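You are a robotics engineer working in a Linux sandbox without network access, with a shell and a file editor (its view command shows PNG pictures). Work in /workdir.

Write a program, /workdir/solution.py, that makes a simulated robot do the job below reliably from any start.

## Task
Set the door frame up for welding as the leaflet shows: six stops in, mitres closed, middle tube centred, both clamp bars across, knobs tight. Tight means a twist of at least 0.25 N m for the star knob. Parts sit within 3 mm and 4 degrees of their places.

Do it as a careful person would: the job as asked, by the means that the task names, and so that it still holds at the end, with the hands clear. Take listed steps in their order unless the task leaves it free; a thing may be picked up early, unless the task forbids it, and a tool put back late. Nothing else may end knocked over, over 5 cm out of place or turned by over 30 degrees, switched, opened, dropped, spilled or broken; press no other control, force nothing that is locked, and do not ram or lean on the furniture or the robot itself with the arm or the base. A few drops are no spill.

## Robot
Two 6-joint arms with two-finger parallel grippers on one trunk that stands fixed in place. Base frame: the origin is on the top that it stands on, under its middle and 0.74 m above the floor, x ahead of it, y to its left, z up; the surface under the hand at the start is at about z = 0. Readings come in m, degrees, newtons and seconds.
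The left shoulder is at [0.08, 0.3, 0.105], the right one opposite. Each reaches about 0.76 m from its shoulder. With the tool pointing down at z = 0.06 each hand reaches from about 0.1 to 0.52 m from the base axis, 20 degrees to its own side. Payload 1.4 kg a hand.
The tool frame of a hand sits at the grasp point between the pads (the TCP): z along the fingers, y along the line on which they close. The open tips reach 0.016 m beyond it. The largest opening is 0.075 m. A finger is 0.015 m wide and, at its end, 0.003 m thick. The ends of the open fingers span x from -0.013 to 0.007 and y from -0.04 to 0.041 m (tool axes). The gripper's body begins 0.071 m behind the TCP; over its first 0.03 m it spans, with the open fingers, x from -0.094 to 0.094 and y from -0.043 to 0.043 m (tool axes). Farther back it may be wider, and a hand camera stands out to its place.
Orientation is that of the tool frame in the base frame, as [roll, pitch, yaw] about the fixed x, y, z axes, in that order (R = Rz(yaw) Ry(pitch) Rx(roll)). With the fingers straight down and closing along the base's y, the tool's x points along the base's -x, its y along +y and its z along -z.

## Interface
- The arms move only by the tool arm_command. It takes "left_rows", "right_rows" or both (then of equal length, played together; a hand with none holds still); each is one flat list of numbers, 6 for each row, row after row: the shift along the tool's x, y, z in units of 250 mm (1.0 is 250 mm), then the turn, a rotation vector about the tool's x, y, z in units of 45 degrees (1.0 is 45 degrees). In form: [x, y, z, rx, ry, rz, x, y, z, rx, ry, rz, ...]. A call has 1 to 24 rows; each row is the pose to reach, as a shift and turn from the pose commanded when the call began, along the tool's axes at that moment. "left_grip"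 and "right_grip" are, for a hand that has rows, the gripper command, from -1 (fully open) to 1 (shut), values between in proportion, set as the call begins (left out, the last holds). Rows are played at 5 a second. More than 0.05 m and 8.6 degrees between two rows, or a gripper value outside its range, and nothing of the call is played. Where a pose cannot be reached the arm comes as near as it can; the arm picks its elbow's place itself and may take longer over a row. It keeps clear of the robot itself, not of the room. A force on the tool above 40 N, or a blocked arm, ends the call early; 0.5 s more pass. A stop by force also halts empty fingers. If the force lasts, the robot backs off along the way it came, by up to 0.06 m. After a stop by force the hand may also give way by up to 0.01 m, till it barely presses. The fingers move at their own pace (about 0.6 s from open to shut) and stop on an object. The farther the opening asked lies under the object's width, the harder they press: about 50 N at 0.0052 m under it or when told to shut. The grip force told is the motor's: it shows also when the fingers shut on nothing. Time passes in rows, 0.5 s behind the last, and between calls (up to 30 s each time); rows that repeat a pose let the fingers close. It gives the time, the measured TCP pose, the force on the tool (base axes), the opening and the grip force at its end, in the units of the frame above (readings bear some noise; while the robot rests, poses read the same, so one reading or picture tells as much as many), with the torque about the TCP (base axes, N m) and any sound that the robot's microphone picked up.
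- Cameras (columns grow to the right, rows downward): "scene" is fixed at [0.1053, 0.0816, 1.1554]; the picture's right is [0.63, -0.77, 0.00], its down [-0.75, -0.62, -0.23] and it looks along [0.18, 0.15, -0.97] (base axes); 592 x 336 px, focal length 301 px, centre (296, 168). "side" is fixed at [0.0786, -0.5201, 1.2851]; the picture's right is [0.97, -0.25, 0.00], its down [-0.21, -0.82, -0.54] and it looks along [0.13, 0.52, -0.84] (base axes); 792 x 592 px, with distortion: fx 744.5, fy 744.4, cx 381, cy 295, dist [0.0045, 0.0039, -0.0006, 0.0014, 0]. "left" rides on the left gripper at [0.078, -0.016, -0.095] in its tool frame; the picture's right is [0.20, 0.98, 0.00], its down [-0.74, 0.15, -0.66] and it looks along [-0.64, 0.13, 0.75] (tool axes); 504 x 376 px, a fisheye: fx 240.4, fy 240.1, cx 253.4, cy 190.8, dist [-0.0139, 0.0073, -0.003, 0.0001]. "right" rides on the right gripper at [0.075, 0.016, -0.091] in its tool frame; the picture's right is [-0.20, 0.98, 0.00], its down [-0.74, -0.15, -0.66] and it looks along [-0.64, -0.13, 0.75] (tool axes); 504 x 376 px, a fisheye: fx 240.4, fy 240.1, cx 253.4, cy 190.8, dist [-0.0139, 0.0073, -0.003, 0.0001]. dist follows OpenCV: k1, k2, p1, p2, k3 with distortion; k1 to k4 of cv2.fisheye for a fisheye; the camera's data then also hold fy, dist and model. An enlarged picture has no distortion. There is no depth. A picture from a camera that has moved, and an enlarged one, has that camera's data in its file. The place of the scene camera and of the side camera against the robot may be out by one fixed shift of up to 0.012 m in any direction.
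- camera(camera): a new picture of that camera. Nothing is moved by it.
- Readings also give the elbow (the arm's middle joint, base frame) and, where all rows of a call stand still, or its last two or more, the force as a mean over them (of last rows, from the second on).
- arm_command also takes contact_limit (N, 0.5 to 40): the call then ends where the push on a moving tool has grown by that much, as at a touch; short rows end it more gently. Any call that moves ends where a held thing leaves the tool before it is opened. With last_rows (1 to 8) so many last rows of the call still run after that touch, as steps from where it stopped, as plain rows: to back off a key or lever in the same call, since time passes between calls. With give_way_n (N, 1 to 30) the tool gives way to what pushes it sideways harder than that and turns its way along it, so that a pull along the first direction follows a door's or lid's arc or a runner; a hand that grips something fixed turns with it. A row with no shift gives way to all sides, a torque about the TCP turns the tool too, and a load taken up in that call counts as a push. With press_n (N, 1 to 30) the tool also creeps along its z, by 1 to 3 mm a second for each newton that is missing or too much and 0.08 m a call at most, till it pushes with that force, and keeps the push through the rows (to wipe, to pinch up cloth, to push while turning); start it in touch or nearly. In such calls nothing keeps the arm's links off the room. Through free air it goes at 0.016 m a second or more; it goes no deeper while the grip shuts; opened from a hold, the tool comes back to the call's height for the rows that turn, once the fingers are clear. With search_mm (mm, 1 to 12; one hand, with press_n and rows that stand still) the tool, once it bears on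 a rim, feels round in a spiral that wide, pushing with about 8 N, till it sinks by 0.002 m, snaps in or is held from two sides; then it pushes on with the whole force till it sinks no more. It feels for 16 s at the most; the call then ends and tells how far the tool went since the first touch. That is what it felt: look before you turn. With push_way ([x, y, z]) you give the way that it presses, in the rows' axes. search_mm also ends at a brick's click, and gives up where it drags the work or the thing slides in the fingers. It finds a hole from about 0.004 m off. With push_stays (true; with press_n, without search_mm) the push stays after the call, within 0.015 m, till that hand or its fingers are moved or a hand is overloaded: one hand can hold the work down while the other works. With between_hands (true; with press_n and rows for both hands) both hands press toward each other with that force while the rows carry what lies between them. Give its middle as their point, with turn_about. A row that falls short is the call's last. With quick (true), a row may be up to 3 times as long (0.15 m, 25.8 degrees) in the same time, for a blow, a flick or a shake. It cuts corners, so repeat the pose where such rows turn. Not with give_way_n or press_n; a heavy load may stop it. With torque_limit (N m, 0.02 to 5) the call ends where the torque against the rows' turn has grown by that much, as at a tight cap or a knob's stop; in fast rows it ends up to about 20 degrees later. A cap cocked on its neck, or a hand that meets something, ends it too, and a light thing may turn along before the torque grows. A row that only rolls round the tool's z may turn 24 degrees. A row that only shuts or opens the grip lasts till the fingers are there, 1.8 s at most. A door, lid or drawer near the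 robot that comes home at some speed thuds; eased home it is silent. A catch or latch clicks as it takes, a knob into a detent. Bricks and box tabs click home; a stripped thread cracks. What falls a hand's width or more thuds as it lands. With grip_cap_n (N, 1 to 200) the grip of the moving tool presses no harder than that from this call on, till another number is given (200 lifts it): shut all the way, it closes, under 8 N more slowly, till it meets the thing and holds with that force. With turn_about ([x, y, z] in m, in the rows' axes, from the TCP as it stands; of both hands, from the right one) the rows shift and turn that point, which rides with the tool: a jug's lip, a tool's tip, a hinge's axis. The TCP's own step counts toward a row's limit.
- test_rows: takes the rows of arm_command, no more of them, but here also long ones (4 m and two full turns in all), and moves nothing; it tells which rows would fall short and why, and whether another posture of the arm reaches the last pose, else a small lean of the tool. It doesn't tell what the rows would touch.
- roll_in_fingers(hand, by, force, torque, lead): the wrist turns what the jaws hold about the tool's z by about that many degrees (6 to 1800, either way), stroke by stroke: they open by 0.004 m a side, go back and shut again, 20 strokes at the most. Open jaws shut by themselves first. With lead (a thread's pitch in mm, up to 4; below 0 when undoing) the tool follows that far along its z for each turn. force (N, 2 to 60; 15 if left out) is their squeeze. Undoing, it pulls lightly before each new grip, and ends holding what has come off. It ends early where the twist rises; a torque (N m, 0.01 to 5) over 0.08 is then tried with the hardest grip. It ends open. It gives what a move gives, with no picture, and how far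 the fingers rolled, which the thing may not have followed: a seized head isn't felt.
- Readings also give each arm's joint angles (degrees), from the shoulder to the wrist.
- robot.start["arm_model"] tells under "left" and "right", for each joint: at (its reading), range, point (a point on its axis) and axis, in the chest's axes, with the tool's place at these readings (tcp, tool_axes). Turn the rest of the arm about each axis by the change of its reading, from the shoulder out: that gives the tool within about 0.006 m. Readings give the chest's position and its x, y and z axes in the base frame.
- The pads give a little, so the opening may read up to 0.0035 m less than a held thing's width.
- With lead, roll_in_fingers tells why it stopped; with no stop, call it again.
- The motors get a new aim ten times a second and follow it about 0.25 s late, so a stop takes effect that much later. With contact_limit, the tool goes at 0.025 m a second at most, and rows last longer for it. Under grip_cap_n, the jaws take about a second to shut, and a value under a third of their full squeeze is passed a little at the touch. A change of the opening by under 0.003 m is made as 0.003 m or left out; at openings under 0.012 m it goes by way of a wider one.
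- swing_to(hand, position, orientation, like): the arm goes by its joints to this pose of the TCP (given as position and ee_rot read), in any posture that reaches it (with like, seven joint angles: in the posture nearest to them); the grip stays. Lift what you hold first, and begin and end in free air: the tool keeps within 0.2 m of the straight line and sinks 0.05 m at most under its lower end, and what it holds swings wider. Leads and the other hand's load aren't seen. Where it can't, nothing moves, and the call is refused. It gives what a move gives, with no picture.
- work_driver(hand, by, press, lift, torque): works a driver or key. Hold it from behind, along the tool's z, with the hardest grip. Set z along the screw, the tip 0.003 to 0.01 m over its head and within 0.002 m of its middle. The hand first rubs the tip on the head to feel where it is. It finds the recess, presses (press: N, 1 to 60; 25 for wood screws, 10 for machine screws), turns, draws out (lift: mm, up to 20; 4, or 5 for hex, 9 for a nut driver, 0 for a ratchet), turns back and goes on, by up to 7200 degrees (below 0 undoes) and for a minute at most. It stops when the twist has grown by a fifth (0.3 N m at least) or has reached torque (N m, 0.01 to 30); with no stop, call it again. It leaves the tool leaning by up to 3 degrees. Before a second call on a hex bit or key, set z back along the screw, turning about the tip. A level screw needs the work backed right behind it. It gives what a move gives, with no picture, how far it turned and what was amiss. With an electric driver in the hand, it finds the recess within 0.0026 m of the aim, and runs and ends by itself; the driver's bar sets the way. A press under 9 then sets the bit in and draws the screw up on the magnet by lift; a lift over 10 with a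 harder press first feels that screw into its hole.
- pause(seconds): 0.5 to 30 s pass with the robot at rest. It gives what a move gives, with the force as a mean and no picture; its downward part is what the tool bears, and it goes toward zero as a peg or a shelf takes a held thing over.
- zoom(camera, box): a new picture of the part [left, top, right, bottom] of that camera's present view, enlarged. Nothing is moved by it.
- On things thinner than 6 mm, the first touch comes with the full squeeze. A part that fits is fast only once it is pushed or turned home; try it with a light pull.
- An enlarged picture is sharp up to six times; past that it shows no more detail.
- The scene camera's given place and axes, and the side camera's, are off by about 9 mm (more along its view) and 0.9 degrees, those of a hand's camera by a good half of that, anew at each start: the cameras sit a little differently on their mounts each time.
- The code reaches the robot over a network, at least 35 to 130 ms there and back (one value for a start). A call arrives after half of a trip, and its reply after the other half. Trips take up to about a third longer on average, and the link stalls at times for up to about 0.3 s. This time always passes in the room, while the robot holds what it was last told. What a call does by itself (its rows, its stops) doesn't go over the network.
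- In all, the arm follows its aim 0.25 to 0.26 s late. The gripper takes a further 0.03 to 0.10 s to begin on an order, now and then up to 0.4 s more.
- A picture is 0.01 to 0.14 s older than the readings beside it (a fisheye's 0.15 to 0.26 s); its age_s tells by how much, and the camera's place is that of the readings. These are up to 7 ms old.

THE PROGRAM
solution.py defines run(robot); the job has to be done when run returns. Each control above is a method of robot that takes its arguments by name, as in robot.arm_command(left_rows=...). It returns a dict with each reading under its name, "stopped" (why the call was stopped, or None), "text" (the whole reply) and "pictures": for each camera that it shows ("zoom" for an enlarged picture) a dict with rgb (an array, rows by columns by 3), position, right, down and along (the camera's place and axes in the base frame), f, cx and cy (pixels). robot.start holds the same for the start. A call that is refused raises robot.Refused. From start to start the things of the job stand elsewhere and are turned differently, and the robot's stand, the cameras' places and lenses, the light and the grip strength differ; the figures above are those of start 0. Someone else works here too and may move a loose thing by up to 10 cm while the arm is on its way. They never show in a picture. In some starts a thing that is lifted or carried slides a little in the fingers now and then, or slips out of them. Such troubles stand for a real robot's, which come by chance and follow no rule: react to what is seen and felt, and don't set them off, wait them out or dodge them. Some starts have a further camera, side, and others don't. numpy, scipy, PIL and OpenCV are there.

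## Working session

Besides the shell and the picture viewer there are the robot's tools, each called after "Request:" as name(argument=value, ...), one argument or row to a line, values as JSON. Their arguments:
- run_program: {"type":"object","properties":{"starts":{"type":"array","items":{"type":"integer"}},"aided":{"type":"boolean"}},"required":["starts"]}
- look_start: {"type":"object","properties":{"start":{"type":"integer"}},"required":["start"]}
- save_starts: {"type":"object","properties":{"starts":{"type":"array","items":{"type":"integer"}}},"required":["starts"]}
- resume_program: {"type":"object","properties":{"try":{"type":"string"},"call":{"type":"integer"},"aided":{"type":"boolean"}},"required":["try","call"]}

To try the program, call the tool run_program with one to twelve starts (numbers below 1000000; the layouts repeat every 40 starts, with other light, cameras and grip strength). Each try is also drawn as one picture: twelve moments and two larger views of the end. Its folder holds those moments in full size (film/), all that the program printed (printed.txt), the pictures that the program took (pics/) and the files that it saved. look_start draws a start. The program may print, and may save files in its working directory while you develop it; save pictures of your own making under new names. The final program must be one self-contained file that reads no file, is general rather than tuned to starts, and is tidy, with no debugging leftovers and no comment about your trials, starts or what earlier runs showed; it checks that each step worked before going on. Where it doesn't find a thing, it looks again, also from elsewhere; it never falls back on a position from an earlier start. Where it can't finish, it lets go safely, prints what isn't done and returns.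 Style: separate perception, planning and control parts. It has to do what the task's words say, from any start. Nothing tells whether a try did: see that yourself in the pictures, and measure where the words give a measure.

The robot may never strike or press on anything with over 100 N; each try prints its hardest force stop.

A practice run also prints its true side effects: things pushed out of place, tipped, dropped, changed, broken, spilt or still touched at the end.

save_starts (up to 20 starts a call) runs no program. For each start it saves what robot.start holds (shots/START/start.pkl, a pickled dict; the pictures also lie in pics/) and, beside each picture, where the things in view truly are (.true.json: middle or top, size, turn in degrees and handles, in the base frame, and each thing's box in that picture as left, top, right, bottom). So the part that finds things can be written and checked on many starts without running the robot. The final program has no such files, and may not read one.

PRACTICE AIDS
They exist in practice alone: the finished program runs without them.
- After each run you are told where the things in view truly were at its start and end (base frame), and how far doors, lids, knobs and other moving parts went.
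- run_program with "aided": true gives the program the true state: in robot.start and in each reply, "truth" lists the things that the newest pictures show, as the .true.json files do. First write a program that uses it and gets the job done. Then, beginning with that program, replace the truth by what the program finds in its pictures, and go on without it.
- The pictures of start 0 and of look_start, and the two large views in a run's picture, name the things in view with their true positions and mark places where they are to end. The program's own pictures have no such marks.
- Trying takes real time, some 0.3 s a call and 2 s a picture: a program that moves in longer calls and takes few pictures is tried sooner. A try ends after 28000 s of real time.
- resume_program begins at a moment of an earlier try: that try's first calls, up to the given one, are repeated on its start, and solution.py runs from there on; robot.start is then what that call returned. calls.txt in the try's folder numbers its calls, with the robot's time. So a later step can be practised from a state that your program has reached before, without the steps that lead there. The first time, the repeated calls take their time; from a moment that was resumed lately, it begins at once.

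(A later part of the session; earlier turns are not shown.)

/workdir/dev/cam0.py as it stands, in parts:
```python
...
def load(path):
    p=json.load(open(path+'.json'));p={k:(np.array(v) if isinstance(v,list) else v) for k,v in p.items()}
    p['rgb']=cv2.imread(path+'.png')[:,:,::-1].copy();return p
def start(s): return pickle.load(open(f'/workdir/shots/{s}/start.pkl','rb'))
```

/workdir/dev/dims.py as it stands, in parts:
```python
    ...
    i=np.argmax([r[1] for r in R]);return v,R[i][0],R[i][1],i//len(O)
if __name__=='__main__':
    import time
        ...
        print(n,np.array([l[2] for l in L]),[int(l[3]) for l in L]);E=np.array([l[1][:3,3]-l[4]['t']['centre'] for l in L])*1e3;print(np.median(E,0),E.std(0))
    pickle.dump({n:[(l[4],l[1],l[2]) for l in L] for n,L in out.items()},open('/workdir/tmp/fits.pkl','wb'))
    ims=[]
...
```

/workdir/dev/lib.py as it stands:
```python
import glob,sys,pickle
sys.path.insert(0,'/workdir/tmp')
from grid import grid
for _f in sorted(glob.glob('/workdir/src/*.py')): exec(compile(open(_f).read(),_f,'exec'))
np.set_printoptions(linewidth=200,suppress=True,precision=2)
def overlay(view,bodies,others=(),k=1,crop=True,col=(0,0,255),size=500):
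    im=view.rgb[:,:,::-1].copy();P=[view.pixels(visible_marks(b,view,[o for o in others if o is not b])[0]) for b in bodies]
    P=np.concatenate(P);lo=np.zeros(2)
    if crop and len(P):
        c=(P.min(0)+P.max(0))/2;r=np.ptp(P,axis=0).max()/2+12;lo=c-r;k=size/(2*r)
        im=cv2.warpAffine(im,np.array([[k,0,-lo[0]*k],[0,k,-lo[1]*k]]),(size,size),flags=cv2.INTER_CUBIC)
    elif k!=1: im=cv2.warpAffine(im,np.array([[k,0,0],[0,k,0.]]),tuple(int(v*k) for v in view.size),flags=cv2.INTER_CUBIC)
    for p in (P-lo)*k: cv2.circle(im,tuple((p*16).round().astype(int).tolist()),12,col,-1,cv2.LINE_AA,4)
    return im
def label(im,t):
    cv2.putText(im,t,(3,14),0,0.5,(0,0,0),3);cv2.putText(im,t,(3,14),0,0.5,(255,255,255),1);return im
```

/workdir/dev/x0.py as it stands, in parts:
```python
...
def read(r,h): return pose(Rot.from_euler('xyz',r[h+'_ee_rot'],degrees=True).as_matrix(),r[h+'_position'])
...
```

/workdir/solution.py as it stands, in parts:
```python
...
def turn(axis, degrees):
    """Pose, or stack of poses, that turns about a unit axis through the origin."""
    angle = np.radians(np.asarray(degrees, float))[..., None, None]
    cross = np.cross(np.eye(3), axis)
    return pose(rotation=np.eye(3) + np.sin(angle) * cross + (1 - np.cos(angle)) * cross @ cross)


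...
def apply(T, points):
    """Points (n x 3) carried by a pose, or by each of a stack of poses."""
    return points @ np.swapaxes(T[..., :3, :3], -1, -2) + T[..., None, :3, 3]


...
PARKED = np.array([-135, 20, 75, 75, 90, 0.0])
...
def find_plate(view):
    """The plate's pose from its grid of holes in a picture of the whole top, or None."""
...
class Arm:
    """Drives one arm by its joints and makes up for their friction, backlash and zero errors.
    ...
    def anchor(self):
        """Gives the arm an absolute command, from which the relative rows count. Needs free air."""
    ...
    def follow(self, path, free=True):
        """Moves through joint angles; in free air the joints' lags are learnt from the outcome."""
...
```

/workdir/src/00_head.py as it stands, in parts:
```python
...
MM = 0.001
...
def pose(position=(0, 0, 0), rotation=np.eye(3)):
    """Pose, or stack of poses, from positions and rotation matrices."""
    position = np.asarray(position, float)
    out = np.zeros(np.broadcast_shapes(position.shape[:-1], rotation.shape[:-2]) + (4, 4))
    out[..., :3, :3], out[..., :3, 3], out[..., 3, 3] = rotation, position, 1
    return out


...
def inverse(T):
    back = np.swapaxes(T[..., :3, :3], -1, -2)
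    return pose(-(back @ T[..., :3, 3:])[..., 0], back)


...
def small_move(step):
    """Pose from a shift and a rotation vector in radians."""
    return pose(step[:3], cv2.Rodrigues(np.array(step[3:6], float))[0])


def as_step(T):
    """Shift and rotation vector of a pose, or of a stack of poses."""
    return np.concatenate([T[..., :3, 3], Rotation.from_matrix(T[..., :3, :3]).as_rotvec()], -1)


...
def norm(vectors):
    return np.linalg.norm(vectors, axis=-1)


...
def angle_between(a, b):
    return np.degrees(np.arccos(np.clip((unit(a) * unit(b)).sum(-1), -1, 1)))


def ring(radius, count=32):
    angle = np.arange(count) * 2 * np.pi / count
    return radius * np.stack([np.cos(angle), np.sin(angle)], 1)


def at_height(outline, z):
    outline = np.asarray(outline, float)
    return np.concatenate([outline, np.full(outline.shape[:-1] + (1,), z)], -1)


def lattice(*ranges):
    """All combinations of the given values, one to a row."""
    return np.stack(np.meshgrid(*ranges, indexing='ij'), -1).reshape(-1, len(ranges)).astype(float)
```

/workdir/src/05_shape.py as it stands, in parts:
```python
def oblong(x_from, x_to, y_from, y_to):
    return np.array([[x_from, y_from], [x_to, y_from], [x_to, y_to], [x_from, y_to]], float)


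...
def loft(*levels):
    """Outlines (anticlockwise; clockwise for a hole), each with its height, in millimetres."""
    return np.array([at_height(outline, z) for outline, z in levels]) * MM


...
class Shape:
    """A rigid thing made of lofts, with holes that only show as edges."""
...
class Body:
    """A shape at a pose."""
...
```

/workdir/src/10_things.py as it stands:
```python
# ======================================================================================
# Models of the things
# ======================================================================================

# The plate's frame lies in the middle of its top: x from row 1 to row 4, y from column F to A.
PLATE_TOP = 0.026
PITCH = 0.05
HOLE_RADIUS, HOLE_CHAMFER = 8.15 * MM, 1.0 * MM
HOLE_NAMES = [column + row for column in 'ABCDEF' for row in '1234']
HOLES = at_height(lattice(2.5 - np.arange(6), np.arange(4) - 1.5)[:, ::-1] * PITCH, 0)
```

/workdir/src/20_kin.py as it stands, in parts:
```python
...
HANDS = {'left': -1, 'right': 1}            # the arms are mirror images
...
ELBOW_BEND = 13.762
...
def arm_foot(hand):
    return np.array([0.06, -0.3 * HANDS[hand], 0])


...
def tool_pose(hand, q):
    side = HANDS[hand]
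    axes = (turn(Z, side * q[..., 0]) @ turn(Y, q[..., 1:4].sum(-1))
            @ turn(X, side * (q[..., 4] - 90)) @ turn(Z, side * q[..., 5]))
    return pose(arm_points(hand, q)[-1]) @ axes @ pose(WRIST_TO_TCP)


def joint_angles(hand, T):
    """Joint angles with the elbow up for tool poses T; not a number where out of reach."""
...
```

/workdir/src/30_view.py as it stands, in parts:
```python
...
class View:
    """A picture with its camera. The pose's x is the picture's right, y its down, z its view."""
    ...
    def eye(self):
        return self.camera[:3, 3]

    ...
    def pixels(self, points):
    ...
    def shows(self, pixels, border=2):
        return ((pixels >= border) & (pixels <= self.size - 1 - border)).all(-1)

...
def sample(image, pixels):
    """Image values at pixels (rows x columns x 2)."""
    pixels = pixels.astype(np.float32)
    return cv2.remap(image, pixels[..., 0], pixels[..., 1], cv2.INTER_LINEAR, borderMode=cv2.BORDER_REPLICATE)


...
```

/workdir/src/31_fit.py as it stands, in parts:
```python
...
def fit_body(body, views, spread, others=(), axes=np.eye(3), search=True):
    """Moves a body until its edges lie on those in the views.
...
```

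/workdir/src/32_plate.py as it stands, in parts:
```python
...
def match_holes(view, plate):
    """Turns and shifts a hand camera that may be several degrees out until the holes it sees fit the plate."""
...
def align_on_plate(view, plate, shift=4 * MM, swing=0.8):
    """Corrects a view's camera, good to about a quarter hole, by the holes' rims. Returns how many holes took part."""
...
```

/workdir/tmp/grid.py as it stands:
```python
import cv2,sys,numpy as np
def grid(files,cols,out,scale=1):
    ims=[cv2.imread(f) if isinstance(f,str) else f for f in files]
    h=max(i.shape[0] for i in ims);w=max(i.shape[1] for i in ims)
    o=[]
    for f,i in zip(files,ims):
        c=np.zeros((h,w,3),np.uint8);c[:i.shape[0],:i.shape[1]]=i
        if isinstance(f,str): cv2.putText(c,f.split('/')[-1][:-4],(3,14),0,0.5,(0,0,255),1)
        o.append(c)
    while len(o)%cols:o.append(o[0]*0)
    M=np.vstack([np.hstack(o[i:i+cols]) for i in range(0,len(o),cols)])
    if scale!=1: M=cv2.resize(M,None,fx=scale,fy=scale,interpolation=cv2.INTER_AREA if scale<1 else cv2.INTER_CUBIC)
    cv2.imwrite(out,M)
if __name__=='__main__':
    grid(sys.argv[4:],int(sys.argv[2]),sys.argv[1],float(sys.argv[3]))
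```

```bash
cd /workdir && sed -i 's/^PLATE_TOP = 0.026/PLATE_TOP = 0.023/' src/10_things.py && cat > dev/pl.py <<'EOF'
exec(open('/workdir/dev/lib.py').read())
def plate_shape(r=8.15,c=1.0,d=1.0,w=100,l=150):
    return Shape(loft((oblong(-w,w,-l,l),-12),(oblong(-w,w,-l,l),0)),holes=[loft((ring(r,16)[::-1]+h,-12),(ring(r,16)[::-1]+h,-d),(ring(r+c,16)[::-1]+h,0)) for h in HOLES[:,:2]/MM])
reg=pickle.load(open('/workdir/tmp/reg.pkl','rb'))
V=[]
for f in sorted(glob.glob('/workdir/runs/01[23]_*/d.pkl')):
    D=pickle.load(open(f,'rb'));pl=reg[f][0].copy();pl[2,3]=PLATE_TOP
    for h,q,m,p in D['cal']:
        v=View(p)
        if match_holes(v,pl) and align_on_plate(v,pl,.02,5)>=8: V.append((f,h,q,m,p,inverse(pl)@v.camera))
pickle.dump(V,open('/workdir/tmp/calviews.pkl','wb'));print(len(V))
# average rectified look of a hole and of the plate
ims=[];acc=0
for f,h,q,m,p,cam in V[::27]:
    v=View(p,cam);g=at_height(lattice(np.arange(.13,-.13,-.0004),np.arange(.19,-.19,-.0004)),0).reshape(650,-1,3)
    im=sample(v.rgb,v.pixels(g))[:,:,::-1].copy()
    for x in(-.1,.1):cv2.line(im,(0,int((.13-x)/.0004)),(40,int((.13-x)/.0004)),(0,0,255))
    for y in(-.15,.15):cv2.line(im,(int((.19-y)/.0004),0),(int((.19-y)/.0004),60),(0,0,255))
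    ims.append(im)
grid(ims,2,'/workdir/tmp/a.png',.9)
rad=np.arange(6,12,.1)*MM;P=[]
for f,h,q,m,p,cam in V:
    v=View(p,cam)
    for hh in HOLES:
        if angle_between(v.eye-hh,Z)<12 and v.shows(v.pixels(hh),30):
            pr=sample(v.rgb.mean(2).astype(np.float32),v.pixels(hh+at_height(ring(1,24),0)[:,None]*rad[:,None])).mean(0);P.append(pr/pr[-1])
print(len(P));print(np.c_[rad*1e3,np.median(P,0)][10:45].T)
EOF
python3 dev/pl.py
```

```text
160
172
[[ 7.    7.1   7.2   7.3   7.4   7.5   7.6   7.7   7.8   7.9   8.    8.1   8.2   8.3   8.4   8.5   8.6   8.7   8.8   8.9   9.    9.1   9.2   9.3   9.4   9.5   9.6   9.7   9.8   9.9  10.   10.1
  10.2  10.3  10.4 ]
 [ 0.23  0.24  0.25  0.26  0.26  0.28  0.3   0.33  0.36  0.41  0.45  0.49  0.54  0.58  0.62  0.66  0.69  0.73  0.76  0.8   0.83  0.86  0.89  0.92  0.95  0.97  0.98  0.99  1.    1.    1.    1.
   1.    1.    1.  ]]
```

View /workdir/tmp/a.png

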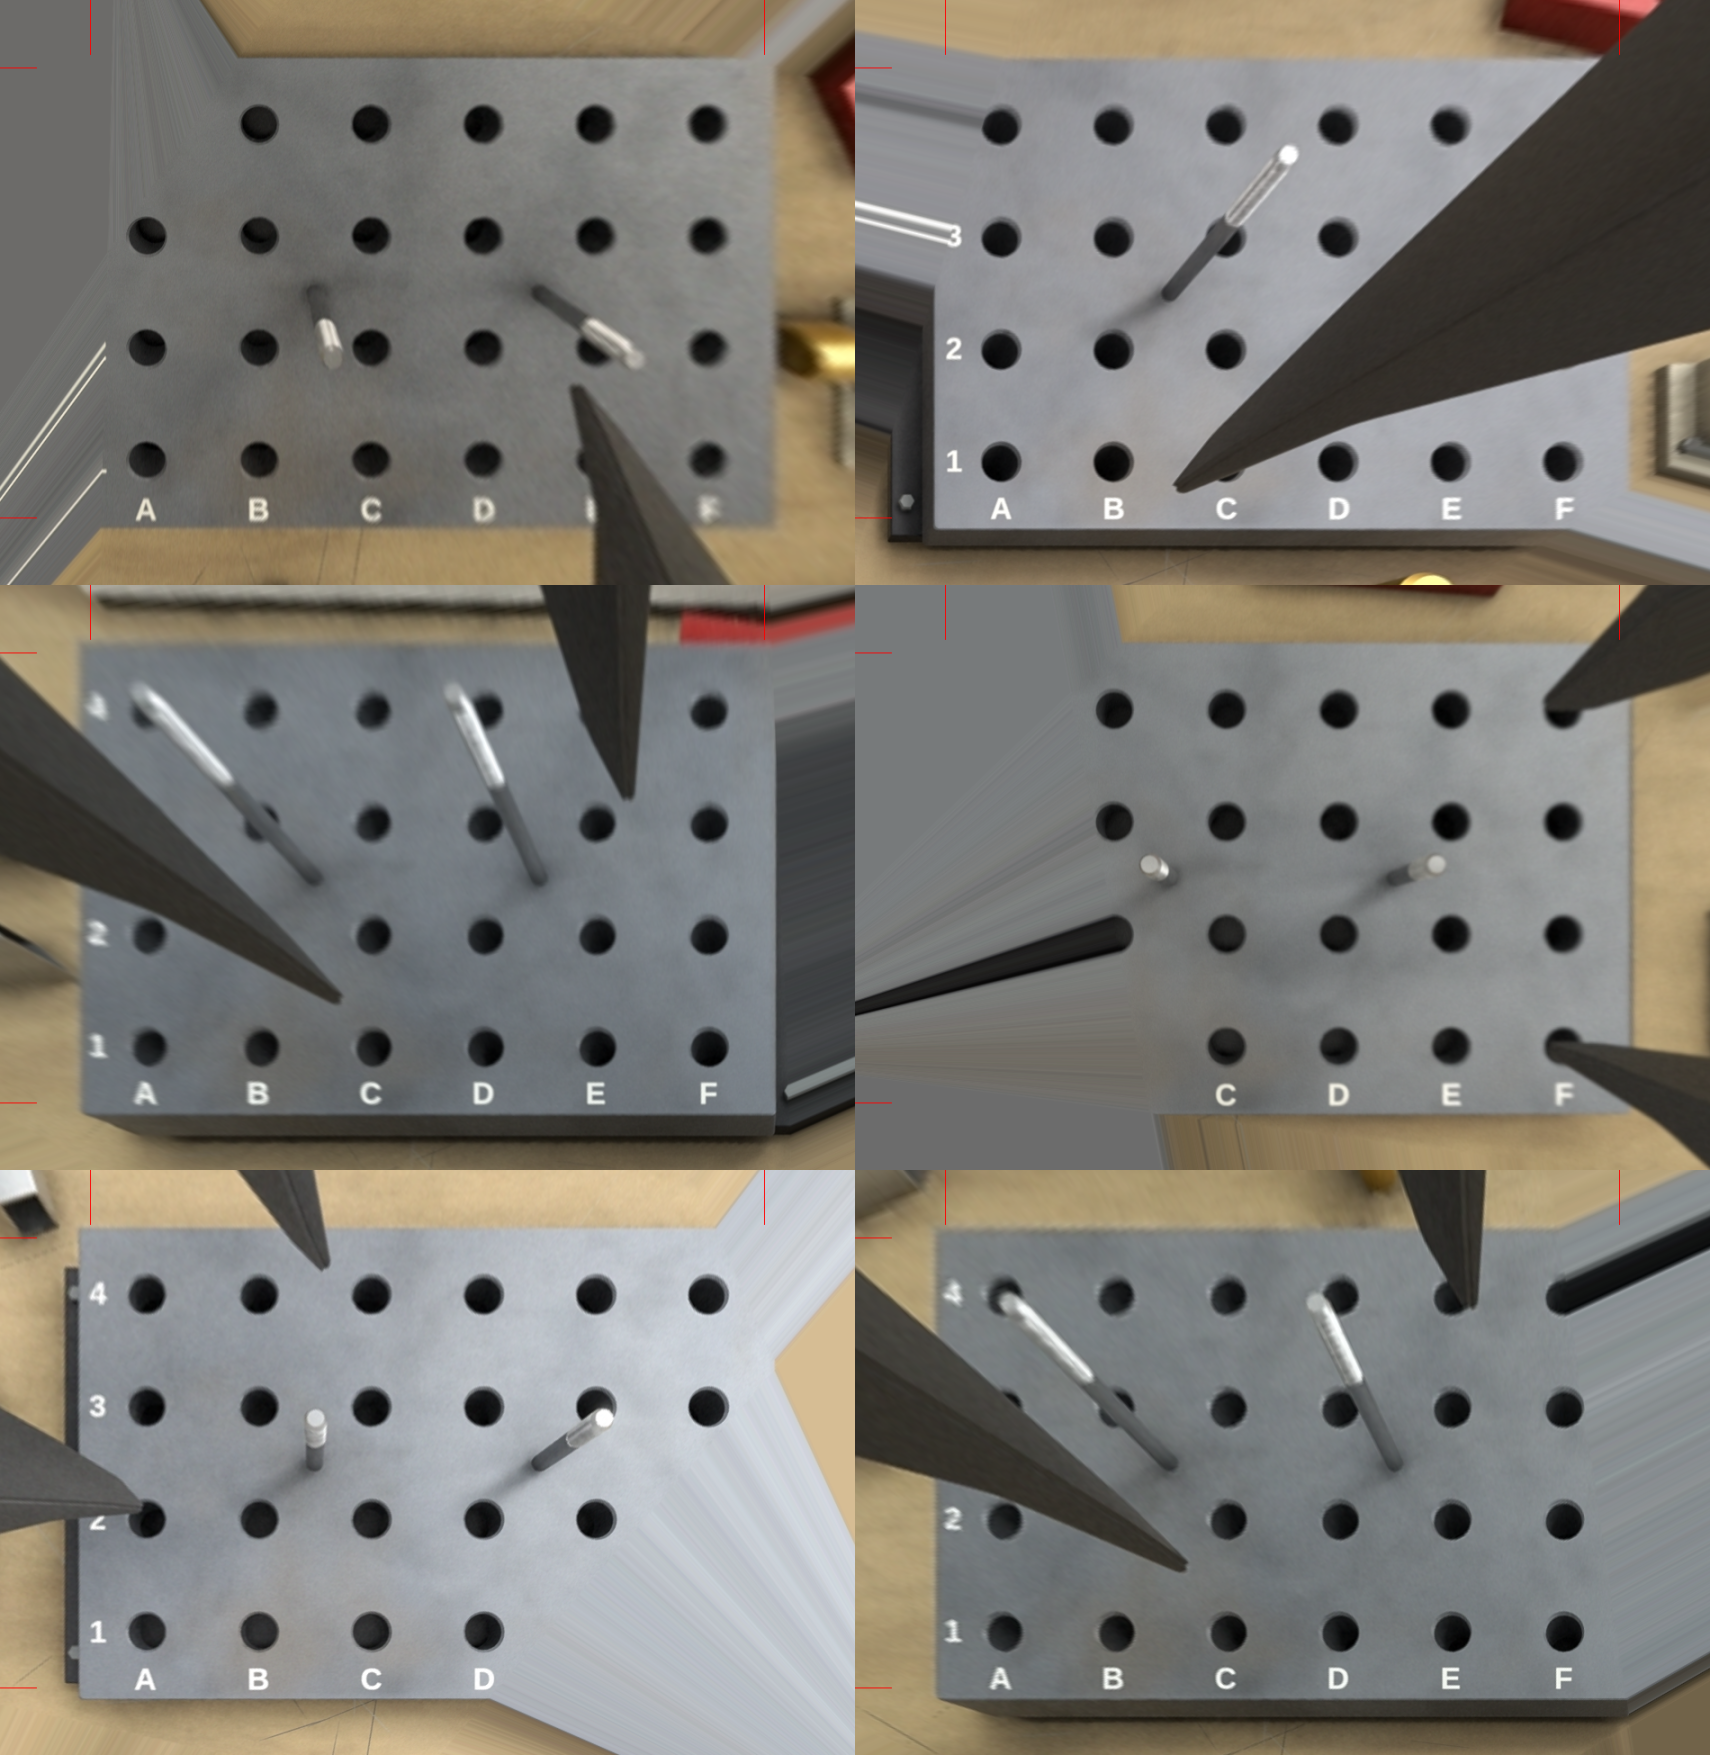

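```bash
cd /workdir && cat > dev/kin.py <<'EOF'
exec(open('/workdir/dev/lib.py').read())
from scipy.optimize import least_squares
import os
def plate_shape(r=8.1,c=1.0,d=1.0,w=105,l=155):
    return Shape(loft((oblong(-w,w,-l,l),-12),(oblong(-w,w,-l,l),0)),holes=[loft((ring(r,16)[::-1]+h,-12),(ring(r,16)[::-1]+h,-d),(ring(r+c,16)[::-1]+h,0)) for h in HOLES[:,:2]/MM])
reg=pickle.load(open('/workdir/tmp/reg.pkl','rb'));V=pickle.load(open('/workdir/tmp/calviews.pkl','rb'))
if not os.path.exists('/workdir/tmp/calviews2.pkl'):
    PS=plate_shape();W=[]
    for f,h,q,m,p,cam in V:
        P,s=fit_body(Body(PS,np.eye(4)),[View(p,cam)],[3*MM]*3+[1]*3,search=False);W.append((f,h,q,m,inverse(P)@cam,cam,s))
    pickle.dump(W,open('/workdir/tmp/calviews2.pkl','wb'))
W=pickle.load(open('/workdir/tmp/calviews2.pkl','rb'))
W=[w for w in W if '28' not in w[0]]
F=sorted({w[0] for w in W})
def torque(q):
    a=np.radians(np.cumsum(q[...,1:4],-1)-[0,ELBOW_BEND,0]);return np.sin(a)
def run(which,shared,report=False):
    ns={'flex':6,'link':3,'top':1,'base':3,'tcp':3}
    def unpack(x):
        s={};i=0
        for k in ns:
            s[k]=x[i:i+ns[k]] if k in shared else np.zeros(ns[k]);i+=ns[k]*(k in shared)
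        return s,x[i:].reshape(len(F),2,12)
    G=[(fi,hi,h,*[np.array([w[k] for w in W if w[0]==f and w[1]==h]) for k in (2,3,which)]) for fi,f in enumerate(F) for hi,h in enumerate(HANDS)]
    def res(x,prior=True):
        global UPPER_ARM,FOREARM,WRIST
        s,per=unpack(x);out=[];UPPER_ARM,FOREARM,WRIST=np.array([0.26403,0.25224,0.074])+s['link']*MM
        for fi,hi,h,q,m,cam in G:
            z=per[fi,hi];pl=reg[F[fi]][0].copy();pl[2,3]=.023+s['top'][0]*MM
            t=torque(q);d=np.zeros_like(q);k=s['flex'];d[:,1]=t@k[:3];d[:,2]=t[:,1:]@k[3:5];d[:,3]=t[:,2]*k[5]
            T=pose(s['base']*MM*[1,HANDS[h],1])@tool_pose(h,q+z[:6]+d)@pose(s['tcp']*MM)
            e=inverse(T)@pl@cam@inverse(m@small_move(z[6:]*np.repeat([MM,np.pi/180],3)))
            out.append(as_step(e)/np.repeat([MM,np.radians(.25)],3))
        UPPER_ARM,FOREARM,WRIST=0.26403,0.25224,0.074
        out=np.concatenate(out)
        return np.r_[out.ravel(),(per/([3]*6+[6]*3+[1]*3)).ravel()*.5,x[:len(x)-per.size]*.03] if prior else out
    n=sum(ns[k] for k in shared)+len(F)*24
    r=least_squares(res,np.zeros(n),loss='soft_l1',max_nfev=12);s,per=unpack(r.x);e=res(r.x,False)
    print(which,shared,np.sqrt((e**2).mean(0)),{k:s[k] for k in shared})
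    if report: print(per.reshape(-1,12));print(per.reshape(-1,12).mean(0),per.reshape(-1,12).std(0))
print(np.percentile([w[6] for w in W],[0,10,50,90]))
run(5,[]);run(4,[],True);run(4,['flex']);run(4,['flex','top','base','link'])
EOF
python3 dev/kin.py
```

```text
[0.61 0.69 0.84 0.92]
5 [] [2.6  2.39 1.58 2.26 1.95 1.47] {}
4 [] [4.14 3.27 1.88 2.45 2.04 1.47] {}
[[ 1.88 -0.64  0.96 -1.4   2.8  -0.56 -0.47  0.5  -0.77  0.46 -0.65  1.26]
 [ 0.66 -0.13  0.61 -0.45  1.69  0.82  0.18  1.14  0.09 -0.29  0.27  1.01]
 [ 0.17  1.17 -0.23  0.59  1.61  2.13 -1.06  0.49  0.72 -0.4   0.29  0.33]
 [ 2.42 -1.75  0.92 -1.45  2.4   3.29  1.16 -1.88 -2.42  0.12  0.17  0.78]
 [ 1.88 -3.28  2.   -1.38  1.27  2.6  -1.2  -2.42 -2.21  0.65 -0.77 -0.09]
 [-0.26 -1.    0.94 -0.2  -1.21 -0.72 -0.19 -1.32 -2.05  0.04  0.51 -0.44]
 [ 0.74  1.39  0.21  0.15  1.   -0.92  0.15  0.65  1.33  0.39 -0.25  0.27]
 [ 1.47 -0.66  1.04 -2.3   0.46  1.73  1.01 -2.18 -1.99  0.42  0.57 -0.67]
 [-2.01 -0.14  0.06  3.27 -2.17  0.13 -0.57  1.98 -0.01  0.47 -0.13  0.85]
 [ 0.36  0.39  1.45 -1.42  1.11  0.62  0.85  0.32  1.2  -0.33  0.6  -0.76]
 [ 0.92 -2.76  2.48 -2.76  0.59 -1.15  0.57 -0.81 -0.21  0.01 -0.17 -0.08]
 [ 1.89 -0.11  0.4  -1.18  2.97  1.11  1.38  0.72 -0.06 -0.14  0.92 -1.4 ]
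 [ 1.86 -0.97  1.13 -2.64  0.63 -0.09  0.29  1.02  0.59 -0.52  0.08 -0.71]
 [-0.27 -2.22  2.18 -1.94 -1.5   1.88  1.22 -0.78 -0.81  0.06  0.35 -0.78]]
[ 0.84 -0.77  1.01 -0.94  0.83  0.78  0.24 -0.18 -0.47  0.07  0.13 -0.03] [1.15 1.32 0.77 1.51 1.5  1.35 0.82 1.32 1.23 0.36 0.46 0.78]
4 ['flex'] [4.4  3.31 1.65 2.52 2.04 1.44] {'flex': array([ 0.59, -0.93, -0.85,  0.89,  1.5 ,  0.3 ])}
4 ['flex', 'top', 'base', 'link'] [4.14 3.14 1.62 2.29 1.86 1.45] {'flex': array([ 0.29, -0.11, -0.76, -0.52,  1.17,  1.04]), 'top': array([1.17]), 'base': array([-3.79,  0.32, -1.17]), 'link': array([-0.16, -1.19,  0.27])}
```

```bash
cd /workdir && cat > dev/kin2.py <<'EOF'
exec(open('/workdir/dev/lib.py').read())
from scipy.optimize import least_squares
reg=pickle.load(open('/workdir/tmp/reg.pkl','rb'))
W=[w for w in pickle.load(open('/workdir/tmp/calviews2.pkl','rb')) if '28' not in w[0]]
F=sorted({w[0] for w in W})
NS={'zero':[3]*6,'mt':[6]*3,'mr':[1]*3,'bt':[10]*3,'br':[1]*2,'link':[5]*3,'scale':[.03]*6,'flex':[1]*3,'f':[1]}
def run(which,use,report=False):
    E=[];Xs=[]
    for f in F:
      for h in HANDS:
        q,m,cam=[np.array([w[k] for w in W if w[0]==f and w[1]==h]) for k in (2,3,which)]
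        pl=reg[f][0].copy();pl[2,3]=.023
        pr=np.concatenate([NS[k] for k in use])
        def res(x,prior=True):
            global UPPER_ARM,FOREARM,WRIST
            s={};i=0
            for k in NS:
                s[k]=x[i:i+len(NS[k])] if k in use else np.zeros(len(NS[k]))
                if k in use:pass
            i=0
            for k in use: s[k]=x[i:i+len(NS[k])];i+=len(NS[k])
            UPPER_ARM,FOREARM,WRIST=np.array([0.26403,0.25224,0.074])+s['link']*MM
            d=(q-[0,20,75,70,90,0])*s['scale']
            B=pose(arm_foot(h))@small_move(np.r_[s['bt']*MM,np.radians(s['br']),0])@pose(-arm_foot(h))
            T=B@tool_pose(h,q+s['zero']+d)
            e=inverse(T@m@small_move(np.r_[s['mt']*MM,np.radians(s['mr'])]))@pl@cam
            out=as_step(e)/np.repeat([MM,np.radians(.25)],3)
            UPPER_ARM,FOREARM,WRIST=0.26403,0.25224,0.074
            return np.r_[out.ravel(),.5*x/pr] if prior else out
        r=least_squares(res,np.zeros(len(pr)),loss='soft_l1',max_nfev=15);E.append(res(r.x,False));Xs.append(r.x)
    print(which,use,np.sqrt((np.concatenate(E)**2).mean(0)),np.median(abs(np.concatenate(E)),0))
    if report:print(np.array(Xs));print(np.array(Xs).mean(0));print(np.array(Xs).std(0))
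    return E
b=['zero','mt','mr']
if __name__=='__main__':
    E=run(5,b);print(E[0]);run(5,b+['bt']);run(5,b+['link']);run(5,b+['scale'],True);run(5,b+['bt','br'],True);run(5,b+['bt','br','link','scale'])
EOF
python3 dev/kin2.py
```

```text
5 ['zero', 'mt', 'mr'] [1.72 1.98 1.81 1.83 2.01 1.81] [0.91 0.98 1.03 1.07 1.32 1.03]
[[-1.81  1.94 -1.03  0.7   4.14 -1.12]
 [ 3.26  0.85  0.73 -1.04 -3.2  -1.19]
 [-0.05 -2.16  1.15  1.06  3.42  0.4 ]
 [-1.23 -0.72 -2.36 -0.22  2.61  1.75]
 [-0.82  3.27  4.68  1.86 -4.28 -1.22]
 [ 0.61  2.23 -0.8  -1.17  1.59  2.3 ]
 [-0.31 -2.76  2.19 -1.51 -0.53 -1.56]
 [ 0.66 -0.6   1.41  0.7   0.23  5.93]
 [ 0.15  0.3  -3.15 -4.25 -2.15 -3.33]
 [ 0.5  -1.01 -1.8   1.32 -0.83  3.14]]
5 ['zero', 'mt', 'mr', 'bt'] [1.08 0.77 1.16 1.67 1.91 1.68] [0.59 0.41 0.57 0.95 1.1  0.83]
5 ['zero', 'mt', 'mr', 'link'] [1.47 1.3  1.7  1.82 2.   1.83] [0.61 0.54 0.76 1.04 1.37 1.05]
5 ['zero', 'mt', 'mr', 'scale'] [2.62 3.41 4.23 1.83 1.99 2.66] [0.96 0.82 1.16 0.86 0.92 0.93]
[[ 0.66 -0.61  0.36 -0.85  3.01 -0.68 -0.27 -0.52 -0.12  0.52 -0.66  1.16  0.03  0.   -0.   -0.07  0.01 -0.01]
 [-0.1  -0.29  1.02 -1.27  1.92  1.49 -1.75  1.69  0.28  0.16  0.3   0.71  0.02 -0.01 -0.02 -0.03 -0.01 -0.01]
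 [ 0.23  1.02 -1.2   1.69  1.63  1.89 -2.11 -1.74  4.97 -0.47  0.44  0.08 -0.   -0.01  0.01 -0.01 -0.   -0.  ]
 [ 0.1  -1.48 -0.19 -1.83  2.36  3.    0.83 -1.04 -0.91 -0.   -0.21  1.12  0.03 -0.04 -0.08 -0.11 -0.01 -0.  ]
 [ 0.01 -0.52 -0.19 -0.27  0.24  0.6  -0.09 -0.13 -0.12 -0.06  0.36 -0.21  0.03 -0.08  0.02  0.06 -0.01 -0.02]
 [-0.71 -0.78  1.48 -1.05 -1.19 -1.03  0.37 -1.89 -5.81  0.04  0.23 -0.19  0.01  0.01 -0.01 -0.02 -0.02 -0.  ]
 [ 0.85  1.1  -1.74  2.21  1.1  -1.2  -0.82 -3.53  9.46  0.36 -0.01 -0.05  0.   -0.    0.02 -0.01 -0.   -0.  ]
 [ 0.59 -1.3   2.26 -3.71  0.65  1.22  1.94 -4.02 -4.6   0.25  0.52 -0.17  0.02 -0.   -0.03 -0.02 -0.02 -0.  ]
 [-2.3   0.3  -0.45  3.16 -2.39  0.29 -0.76  2.38  0.54  0.73 -0.42  0.89  0.01 -0.03 -0.01 -0.06 -0.03 -0.  ]
 [ 0.4   0.09  0.46 -0.12  1.09 -0.07  2.49 -2.03  6.28  0.16  0.13 -0.02  0.    0.01  0.   -0.05 -0.02 -0.  ]
 [ 0.73 -2.84  5.02 -4.76  0.58 -1.16  1.62  4.02 -6.52  0.42 -0.34 -0.03  0.02  0.   -0.03 -0.03 -0.01 -0.01]
 [ 1.01 -0.25  0.45 -1.27  2.79  1.36  1.67  0.69  0.92  0.14  1.02 -1.72  0.01 -0.   -0.01 -0.03 -0.06 -0.  ]
 [-0.18 -2.12  3.78 -5.65  0.36  0.78  0.33  4.92 -0.36  0.06 -0.17  0.03  0.04 -0.02 -0.05 -0.05 -0.03 -0.01]
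 [-0.93 -2.35  3.55 -3.08 -1.45  2.34  1.77 -1.67 -4.87  0.34  0.52 -1.27  0.03  0.01 -0.02 -0.03 -0.02 -0.  ]]
[ 0.03 -0.71  1.04 -1.2   0.76  0.63  0.37 -0.2  -0.06  0.19  0.12  0.02  0.02 -0.01 -0.01 -0.03 -0.02 -0.  ]
[0.85 1.15 1.9  2.45 1.54 1.29 1.37 2.57 4.45 0.28 0.43 0.78 0.01 0.02 0.03 0.04 0.02 0.  ]
5 ['zero', 'mt', 'mr', 'bt', 'br'] [0.99 0.69 1.03 1.42 1.91 1.62] [0.59 0.31 0.44 0.8  1.09 0.8 ]
[[  1.    -0.55   0.47  -2.12   1.78  -2.05  -1.83   5.53  -6.54   0.51  -0.3    0.33  -5.11   3.97  -2.34   1.6   -0.22]
 [  0.78  -0.26   0.46  -1.99   1.03   1.55  -1.53   4.07  -0.82   0.28   0.21   0.68  -2.74  -9.44   5.09  -1.8    0.16]
 [  0.36   0.26  -0.32   2.02   1.68   2.04  -2.64   0.95   2.35  -0.48   0.39   0.07   6.47  -0.1   -6.42  -0.09  -0.31]
 [  0.75   0.83  -0.18  -3.88   1.61   2.51   1.73   3.18  -8.1    0.2    0.29   0.31 -18.21  -6.31   4.63  -0.26   0.07]
 [  0.66  -0.24   0.37  -3.92   1.01   1.21  -2.02  -3.59 -14.98   0.45  -0.49  -0.01 -17.35   6.19   6.38   0.52   0.59]
 [ -0.61  -0.21  -0.27  -0.62  -1.83  -1.22   0.26  -0.49  -7.54   0.09   0.16  -0.15  -5.35  -4.29  -1.83  -0.97   0.21]
 [  0.27   0.21  -0.06   2.14   0.84  -1.57  -0.5    0.14   4.91   0.33  -0.22   0.02   6.67  -3.29  -6.91   0.26  -0.47]
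 [ -0.31   0.9    0.24  -3.36  -0.47  -0.38   1.88  -0.53  -6.54   0.47   0.29   0.05 -15.08  -0.48   1.78  -0.29  -0.38]
 [ -0.59  -1.17   0.76   2.12  -2.09   1.01  -2.03   9.79  -6.48   0.61   0.18   0.37   7.49   8.13  -3.29   1.26   0.68]
 [  0.3   -0.69   2.21  -1.95   0.77  -0.11   2.35  -0.07   4.21   0.03   0.05  -0.13  -0.57  -1.43   4.52  -0.66   0.49]
 [  0.47   0.21  -0.86  -2.96   0.49  -1.48   1.77  -1.46  -1.63   0.29  -0.21  -0.05 -17.38  -0.53   0.66   0.13   0.4 ]
 [  0.78   0.47   0.87  -2.8    2.2   -0.89   5.11   5.21  -1.07   0.07   0.15  -0.52  -8.41  -2.32   3.37  -0.43  -0.17]
 [  0.16   0.09  -0.55  -4.26  -0.36  -0.46  -0.56   8.67  -4.43   0.13  -0.19   0.11 -18.81   5.58   1.43   1.42   0.78]
 [ -0.48  -0.41   1.7   -4.41  -1.77   1.27   3.97  -1.31  -5.88   0.37  -0.14  -0.44 -14.09  -7.07   8.65  -0.83   0.74]]
[ 0.25 -0.04  0.34 -1.86  0.35  0.1   0.43  2.15 -3.75  0.24  0.01  0.05 -7.32 -0.81  1.12 -0.01  0.18]
[0.53 0.56 0.81 2.29 1.38 1.42 2.33 3.86 5.23 0.26 0.26 0.31 9.41 5.06 4.56 0.93 0.42]
5 ['zero', 'mt', 'mr', 'bt', 'br', 'link', 'scale'] [2.17 3.39 3.49 1.93 2.18 2.33] [0.75 0.43 0.49 0.69 0.95 0.65]
```

```bash
cd /workdir && cat > dev/kin3.py <<'EOF'
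exec(open('/workdir/dev/lib.py').read())
from scipy.optimize import least_squares
reg=pickle.load(open('/workdir/tmp/reg.pkl','rb'))
W=[w for w in pickle.load(open('/workdir/tmp/calviews2.pkl','rb')) if '28' not in w[0]]
F=sorted({w[0] for w in W})
for f,h in ((F[1],'right'),(F[2],'left'),(F[6],'left')):
    q,m,cam=[np.array([w[k] for w in W if w[0]==f and w[1]==h]) for k in (2,3,5)]
    pl=reg[f][0].copy();pl[2,3]=.023
    T=tool_pose(h,q);U=pl@cam@inverse(m)
    print(f,h);print(np.c_[q,(U-T)[:,:3,3]*1e3,np.degrees(as_step(U@inverse(T))[:,3:]),np.degrees(as_step(inverse(T)@U)[:,3:])].round(1))
EOF
python3 dev/kin3.py
```

```text
/workdir/runs/013_start10/d.pkl right
[[ 63.2  23.3  65.6  62.9  76.2 -91.7 -11.9   0.8   8.8   1.6  -1.2  -2.8   2.4   1.7   1.7]
 [ 52.7  18.3  88.3  44.4  92.9 -82.5 -14.5  -1.    8.8   1.6  -1.2  -2.3   2.    0.8   2.1]
 [ 54.6  45.8  44.3  62.4  93.3 -69.7 -14.6   2.5   9.1   2.4  -1.8  -2.2   3.1  -0.    2.1]
 [ 40.5  48.   40.5  74.5  63.4 -20.9 -12.    1.1   5.    0.7  -1.9  -1.9   2.   -1.8   0.6]
 [ 67.1  44.7  43.3  73.5  98.1  25.9 -23.3  12.    6.    3.2  -1.4  -1.4  -1.   -3.1   1.8]
 [ 63.1  24.6  76.1  53.5 107.2  29.2 -20.   10.    8.    3.4  -1.5  -1.9  -0.9  -3.    2.9]
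 [ 58.2  19.7  72.4  61.4  83.9  34.1 -14.6   9.3  10.1   2.7  -1.9  -2.5  -0.9  -3.6   1.7]
 [ 64.6  44.7  41.4  75.1  76.3  75.5 -14.4  11.2   7.7   2.4  -1.9  -2.   -2.9  -2.1   0.9]
 [ 68.8  42.1  46.2  70.6 113.2  86.5 -19.9  15.7   9.6   4.1  -1.5  -1.5  -3.4  -0.7   3.1]
 [ 68.8  17.3  73.8  62.  109.3  98.4 -17.2  12.8  14.6   3.9  -2.   -1.9  -3.8  -0.7   2.8]]
/workdir/runs/013_start12/d.pkl left
[[ 36.4  21.2  79.2  67.5  69.3 -97.8  -1.5  10.5   5.9  -0.5  -2.2   1.4  -2.2   1.5  -0.4]
 [ 61.   40.6  41.9  82.3 101.8 -91.2  -9.2   1.4  12.4  -2.8  -1.4   0.4  -3.    0.   -1.1]
 [ 58.4  20.3  83.7  74.1 105.4 -78.6  -8.6   5.   13.1  -1.4  -2.    0.6  -2.2   0.6  -1.2]
 [ 61.4   5.  105.3  43.8 111.  -38.2 -19.8   7.4   6.5  -1.8  -1.3   0.3  -1.5  -1.4  -1. ]
 [ 47.8  43.   46.   84.2 103.3   0.5 -21.2  -3.4   4.9  -2.   -2.3   0.3  -0.4  -2.9  -1. ]
 [ 44.2  34.2  59.4  69.1  74.7   5.4 -19.7   1.7   6.9  -1.   -2.3   0.8  -0.8  -2.5   0.2]
 [ 60.4  24.9  74.5  73.8 103.9  45.4 -25.6 -13.2   5.5  -2.9  -1.7   0.3   2.2  -2.3  -1. ]
 [ 29.5  22.8  87.5  46.4  64.2  75.  -13.4  -8.1  15.7  -0.6  -2.8   0.9   2.3  -1.8   0.8]
 [ 48.1  22.8  81.6  52.2  87.5  89.6 -20.6 -18.4  17.8  -3.1  -2.1  -0.3   3.7   0.5   0.3]
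 [ 51.5  36.3  48.3  75.   93.9  92.3 -16.  -21.4  19.   -3.9  -3.1   0.5   4.9   0.   -0.8]]
/workdir/runs/013_start9/d.pkl left
[[ 58.4  29.2  62.6  60.4  96.  -73.8 -14.7 -14.3   4.4  -2.6  -1.4  -0.4  -2.8  -1.1   0. ]
 [ 54.9  35.5  58.7  78.6  74.7 -65.1  -6.4 -15.4   1.6  -2.7  -2.7  -0.5  -3.4  -0.9   1.5]
 [ 54.5   9.3  99.5  38.1  86.9 -59.4 -13.6 -10.2   7.6  -1.4  -1.4  -1.1  -1.5  -1.3   1.2]
 [ 50.9  22.8  77.9  52.   68.9 -46.9  -6.1 -12.3   7.4  -2.4  -3.   -0.7  -2.6  -1.9   2.3]
 [ 59.8  23.7  75.6  48.9  85.7 -37.7 -15.3 -16.7   6.2  -2.6  -1.3  -2.2  -0.6  -3.    2. ]
 [ 45.1  39.2  55.1  70.7  78.4  32.5  -2.4  -9.4   2.4  -2.5  -2.5  -1.    1.9  -2.6   1.7]
 [ 61.5  37.4  50.6  75.9 106.9  84.6 -11.1 -13.7   2.9  -2.6  -1.   -2.1   3.3   0.6   1. ]
 [ 44.5  46.9  42.2  63.4  68.2  86.1  -3.2  -1.8   2.6  -1.6  -3.2   0.    2.9  -1.2   1.7]
 [ 47.5  24.   80.6  52.6  87.7  89.8 -10.8  -6.6   5.4  -2.2  -1.1  -1.2   2.3   1.1   1. ]
 [ 40.2  26.2  79.5  48.2  70.2  96.3  -4.5  -2.4   4.8  -1.6  -3.3  -0.5   3.1  -0.3   2. ]]
```

```bash
cd /workdir && cat > dev/kin4.py <<'EOF'
exec(open('/workdir/dev/kin2.py').read().split("def run(")[0])
import re
fits=pickle.load(open('/workdir/tmp/fits.pkl','rb'))
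HOME=np.array([0.6,25,75,80,89,1.])
def cal(f,h,which,use_bt,home,br,parts=None):
    q,m,cam=[np.array([w[k] for w in W if w[0]==f and w[1]==h]) for k in (2,3,which)]
    pl=reg[f][0].copy();pl[2,3]=.023
    pr=np.array([1,.7,.8,2.5,2,2]+[4]*3+[.4]*3+[use_bt]*3+[br]*2)
    def model(x,q): return pose(arm_foot(h))@small_move(np.r_[x[12:15]*MM,np.radians(x[15:17]),0])@pose(-arm_foot(h))@tool_pose(h,q+x[:6])
    def mount(x): return m[0]@small_move(np.r_[x[6:9]*MM,np.radians(x[9:12])])
    def res(x):
        e=inverse(model(x,q)@mount(x))@pl@cam
        return np.r_[(as_step(e)/np.repeat([MM,np.radians(.4)],3)).ravel(),x/pr,(model(x,HOME)-tool_pose(h,HOME))[:3,3]/home]
    x=least_squares(res,np.zeros(17),loss='soft_l1',max_nfev=15).x
    return x,lambda q:model(x,q)@mount(x),(model(x,HOME)-tool_pose(h,HOME))[:3,3]*1e3
for cfg in ((.01,1,.001),(12,1,.001),(12,1,.5),(12,.004,.001)):
  E=[];H=[]
  for f in F:
    t=open(f.replace('d.pkl','o.txt')).read().split('[(array')[1];z=re.findall(r'\(\[([^\]]*)\]',t);z=[np.array(eval(z[i])) for i in (0,2)]
    for hi,h in enumerate(HANDS):
        x,M,hm=cal(f,h,5,*cfg);H.append(hm)
        for n,L in fits.items():
            for c,P,s in L:
                if c['f']==f and c['h']==h and s>.5:
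                    q=joint_angles(h,c['tool'])-z[hi];p=(M(q)@inverse(c['cam'])@P)[:3,3];E.append((p-c['t']['centre'])*1e3)
  E=np.array(E);print(cfg,len(E),E.mean(0),E.std(0),np.percentile(norm(E),[50,90,100]))
  if cfg==(12,1,.001):print(np.array(H).T.round(0))
d=np.array([as_step(inverse(w[4])@w[5]) for w in W]);print(d.mean(0)*np.repeat([1e3,57.3],3),d.std(0)*np.repeat([1e3,57.3],3))
EOF
python3 dev/kin4.py
```

```text
(0.01, 1, 0.001) 86 [ 1.88  0.63 -1.04] [4.11 5.59 3.83] [ 6.87 12.79 20.37]
(12, 1, 0.001) 86 [-0.43 -0.3  -1.55] [2.07 3.01 2.22] [ 3.71  5.95 15.93]
[[-2. -0. -2. -1. -1. -3. -2. -4. -2. -1. -1. -2.  0. -1.]
 [ 3. -2.  1. -3.  2. -1. -0. -1.  2. -0. -1. -4.  0. -1.]
 [-5. -5. -4. -2. -1. -3. -3. -7. -3. -5. -2. -6. -8. -2.]]
(12, 1, 0.5) 86 [ 0.54 -0.83  0.06] [2.52 3.59 2.36] [ 3.65  8.37 16.05]
(12, 0.004, 0.001) 86 [-0.33 -0.31 -1.55] [2.07 3.03 2.21] [ 3.71  5.88 15.95]
[ 0.06 -0.04  0.42  0.05 -0.01 -0.  ] [0.28 0.41 0.27 0.09 0.06 0.03]
```

```bash
cd /workdir && cat > dev/e8.py <<'EOF'
def zoom(robot,cam,view,points,pad=0):
    px=view.pixels(points);lo=np.clip(px.min(0)-pad,0,view.size-8);hi=np.clip(px.max(0)+pad,lo+8,view.size)
    return robot.zoom(camera=cam,box=[*map(float,lo),*map(float,hi)])['pictures']['zoom']
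def run(robot):
    import pickle
    arms=[Arm(robot,h) for h in HANDS];D=[]
    for a in arms:
        a.anchor();q=a.q.copy();q[1:]=PARKED[1:];a.follow([q,PARKED])
    base=View(robot.start['pictures']['scene'])
    plate=find_plate(View(zoom(robot,'scene',base,at_height([[.2,-.45],[.5,.45],[.2,.45],[.5,-.45]],.02))))
    rng=np.random.default_rng(0)
    for a in arms:
        h=a.hand;eye=View(robot.start['pictures'][h]);M=inverse(pose(robot.start[h+'_position'],Rotation.from_euler('xyz',robot.start[h+'_ee_rot'],degrees=True).as_matrix()))@eye.given
        n=20000
        q=np.stack([rng.uniform(-40,70,n),rng.uniform(0,55,n),rng.uniform(40,110,n),rng.uniform(35,84,n),rng.uniform(62,118,n),rng.uniform(-110,110,n)],1)
        T=tool_pose(h,q);C=T@M;aim=plate[:3,3]-C[:,:3,3]
        good=(T[:,2,3]>.115)&(T[:,2,3]<.16)&(T[:,0,3]<.45)&(T[:,0,3]>.2)&(angle_between(T[:,:3,2],-Z)<35)&(angle_between(aim,(C@turn(X,15))[:,:3,2])<24)&(norm(aim)<.26)
        q=q[good][:30];u=PARKED.copy();u[0]=0;a.follow([u])
        for k in q:
            w=rng.choice([-1,1],6)
            for s in (1,-1):
                a.follow([k-2.5*s*w*[1,.6,.6,1,1,1],k]);eye.camera=a.read_pose@M
                p=zoom(robot,h,eye,apply(plate,HOLES),12);v=View(p)
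                if match_holes(v,plate) and align_on_plate(v,plate,.02,5)>=8: D.append((h,a.read.copy(),s*w,inverse(a.read_pose)@v.given,inverse(plate)@v.camera,a.reply[h+'_joint angles']))
        a.follow([u,PARKED])
    pickle.dump((plate,D),open('d.pkl','wb'));print(len(D))
EOF
cat src/*.py dev/e8.py > solution.py
```

```text
(no output)
```

Request:
run_program(
  starts=[12,25],
  aided=true,
)

```text
start 12: the program ran to its end; ended at 402 s after 278 calls; force stops 0; side effects: none; picture: runs/014_start12/film.png
truly, at the start (base frame, m): round stop middle [0.297, -0.251, 0.021], turned 163.0 degrees; round stop middle [0.18, -0.129, 0.021], turned 132.0 degrees; round stop middle [0.214, 0.008, 0.021], turned 92.0 degrees; round stop middle [0.134, -0.192, 0.012], turned -62.0 degrees; round stop middle [0.195, -0.262, 0.021], turned -92.0 degrees; round stop middle [0.143, -0.373, 0.021], turned 157.0 degrees; long frame tube middle [0.516, 0.24, 0.01], turned 82.0 degrees; long frame tube middle [0.43, 0.263, 0.01], turned -104.0 degrees; short frame tube middle [0.32, 0.207, 0.01], turned -78.0 degrees; short frame tube middle [0.198, 0.215, 0.01], turned -27.0 degrees; middle tube middle [0.178, -0.065, 0.01], turned 162.0 degrees; clamp bar middle [0.518, -0.272, 0.006], turned -98.0 degrees; clamp bar middle [0.486, -0.368, 0.006], turned 138.0 degrees; star knob middle [0.263, -0.434, 0.015], turned -61.0 degrees; star knob middle [0.5, -0.202, 0.015], turned 46.0 degrees; door frame leaflet middle [0.666, 0.01, 0.133], turned -88.0 degrees
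truly, at the end (base frame, m): round stop middle [0.297, -0.251, 0.021], turned 163.0 degrees; round stop middle [0.18, -0.129, 0.021], turned 132.0 degrees; round stop middle [0.214, 0.008, 0.021], turned 92.0 degrees; round stop middle [0.134, -0.192, 0.012], turned -62.0 degrees; round stop middle [0.195, -0.262, 0.021], turned -92.0 degrees; round stop middle [0.143, -0.373, 0.021], turned 157.0 degrees; long frame tube middle [0.516, 0.24, 0.01], turned 82.0 degrees; long frame tube middle [0.43, 0.263, 0.01], turned -104.0 degrees; short frame tube middle [0.32, 0.207, 0.01], turned -78.0 degrees; short frame tube middle [0.198, 0.215, 0.01], turned -27.0 degrees; middle tube middle [0.178, -0.065, 0.01], turned 162.0 degrees; clamp bar middle [0.518, -0.272, 0.006], turned -98.0 degrees; clamp bar middle [0.486, -0.368, 0.006], turned 138.0 degrees; star knob middle [0.263, -0.434, 0.015], turned -61.0 degrees; star knob middle [0.5, -0.202, 0.015], turned 46.0 degrees
120

start 25: the program ran to its end; ended at 370 s after 271 calls; force stops 0; side effects: none; picture: runs/014_start25/film.png
truly, at the start (base frame, m): round stop middle [0.195, -0.029, 0.021], turned -96.0 degrees; round stop middle [0.128, -0.401, 0.021], turned -176.0 degrees; round stop middle [0.202, -0.254, 0.021], turned -78.0 degrees; round stop middle [0.401, -0.379, 0.021], turned -69.0 degrees; round stop middle [0.152, -0.255, 0.021], turned 87.0 degrees; round stop middle [0.382, -0.614, 0.021], turned -95.0 degrees; long frame tube middle [0.546, 0.223, 0.01], turned 41.0 degrees; long frame tube middle [0.386, 0.164, 0.01], turned -88.0 degrees; short frame tube middle [0.33, 0.12, 0.01], turned -90.0 degrees; short frame tube middle [0.199, 0.115, 0.01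], turned -92.0 degrees; middle tube middle [0.512, 0.048, 0.01], turned 17.0 degrees; clamp bar middle [0.44, -0.583, 0.006], turned 176.0 degrees; clamp bar middle [0.477, -0.458, 0.006], turned -58.0 degrees; star knob middle [0.289, -0.525, 0.015], turned 109.0 degrees; star knob middle [0.504, -0.357, 0.015], turned -74.0 degrees
truly, at the end (base frame, m): round stop middle [0.195, -0.029, 0.021], turned -96.0 degrees; round stop middle [0.128, -0.401, 0.021], turned -176.0 degrees; round stop middle [0.202, -0.254, 0.021], turned -78.0 degrees; round stop middle [0.401, -0.379, 0.021], turned -69.0 degrees; round stop middle [0.152, -0.255, 0.021], turned 87.0 degrees; round stop middle [0.382, -0.614, 0.021], turned -95.0 degrees; long frame tube middle [0.546, 0.223, 0.01], turned 41.0 degrees; long frame tube middle [0.386, 0.164, 0.01], turned -88.0 degrees; short frame tube middle [0.33, 0.12, 0.01], turned -90.0 degrees; short frame tube middle [0.199, 0.115, 0.01], turned -92.0 degrees; middle tube middle [0.512, 0.048, 0.01], turned 17.0 degrees; clamp bar middle [0.44, -0.583, 0.006], turned 176.0 degrees; clamp bar middle [0.477, -0.458, 0.006], turned -58.0 degrees; star knob middle [0.289, -0.525, 0.015], turned 109.0 degrees; star knob middle [0.504, -0.357, 0.015], turned -74.0 degrees
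120
```

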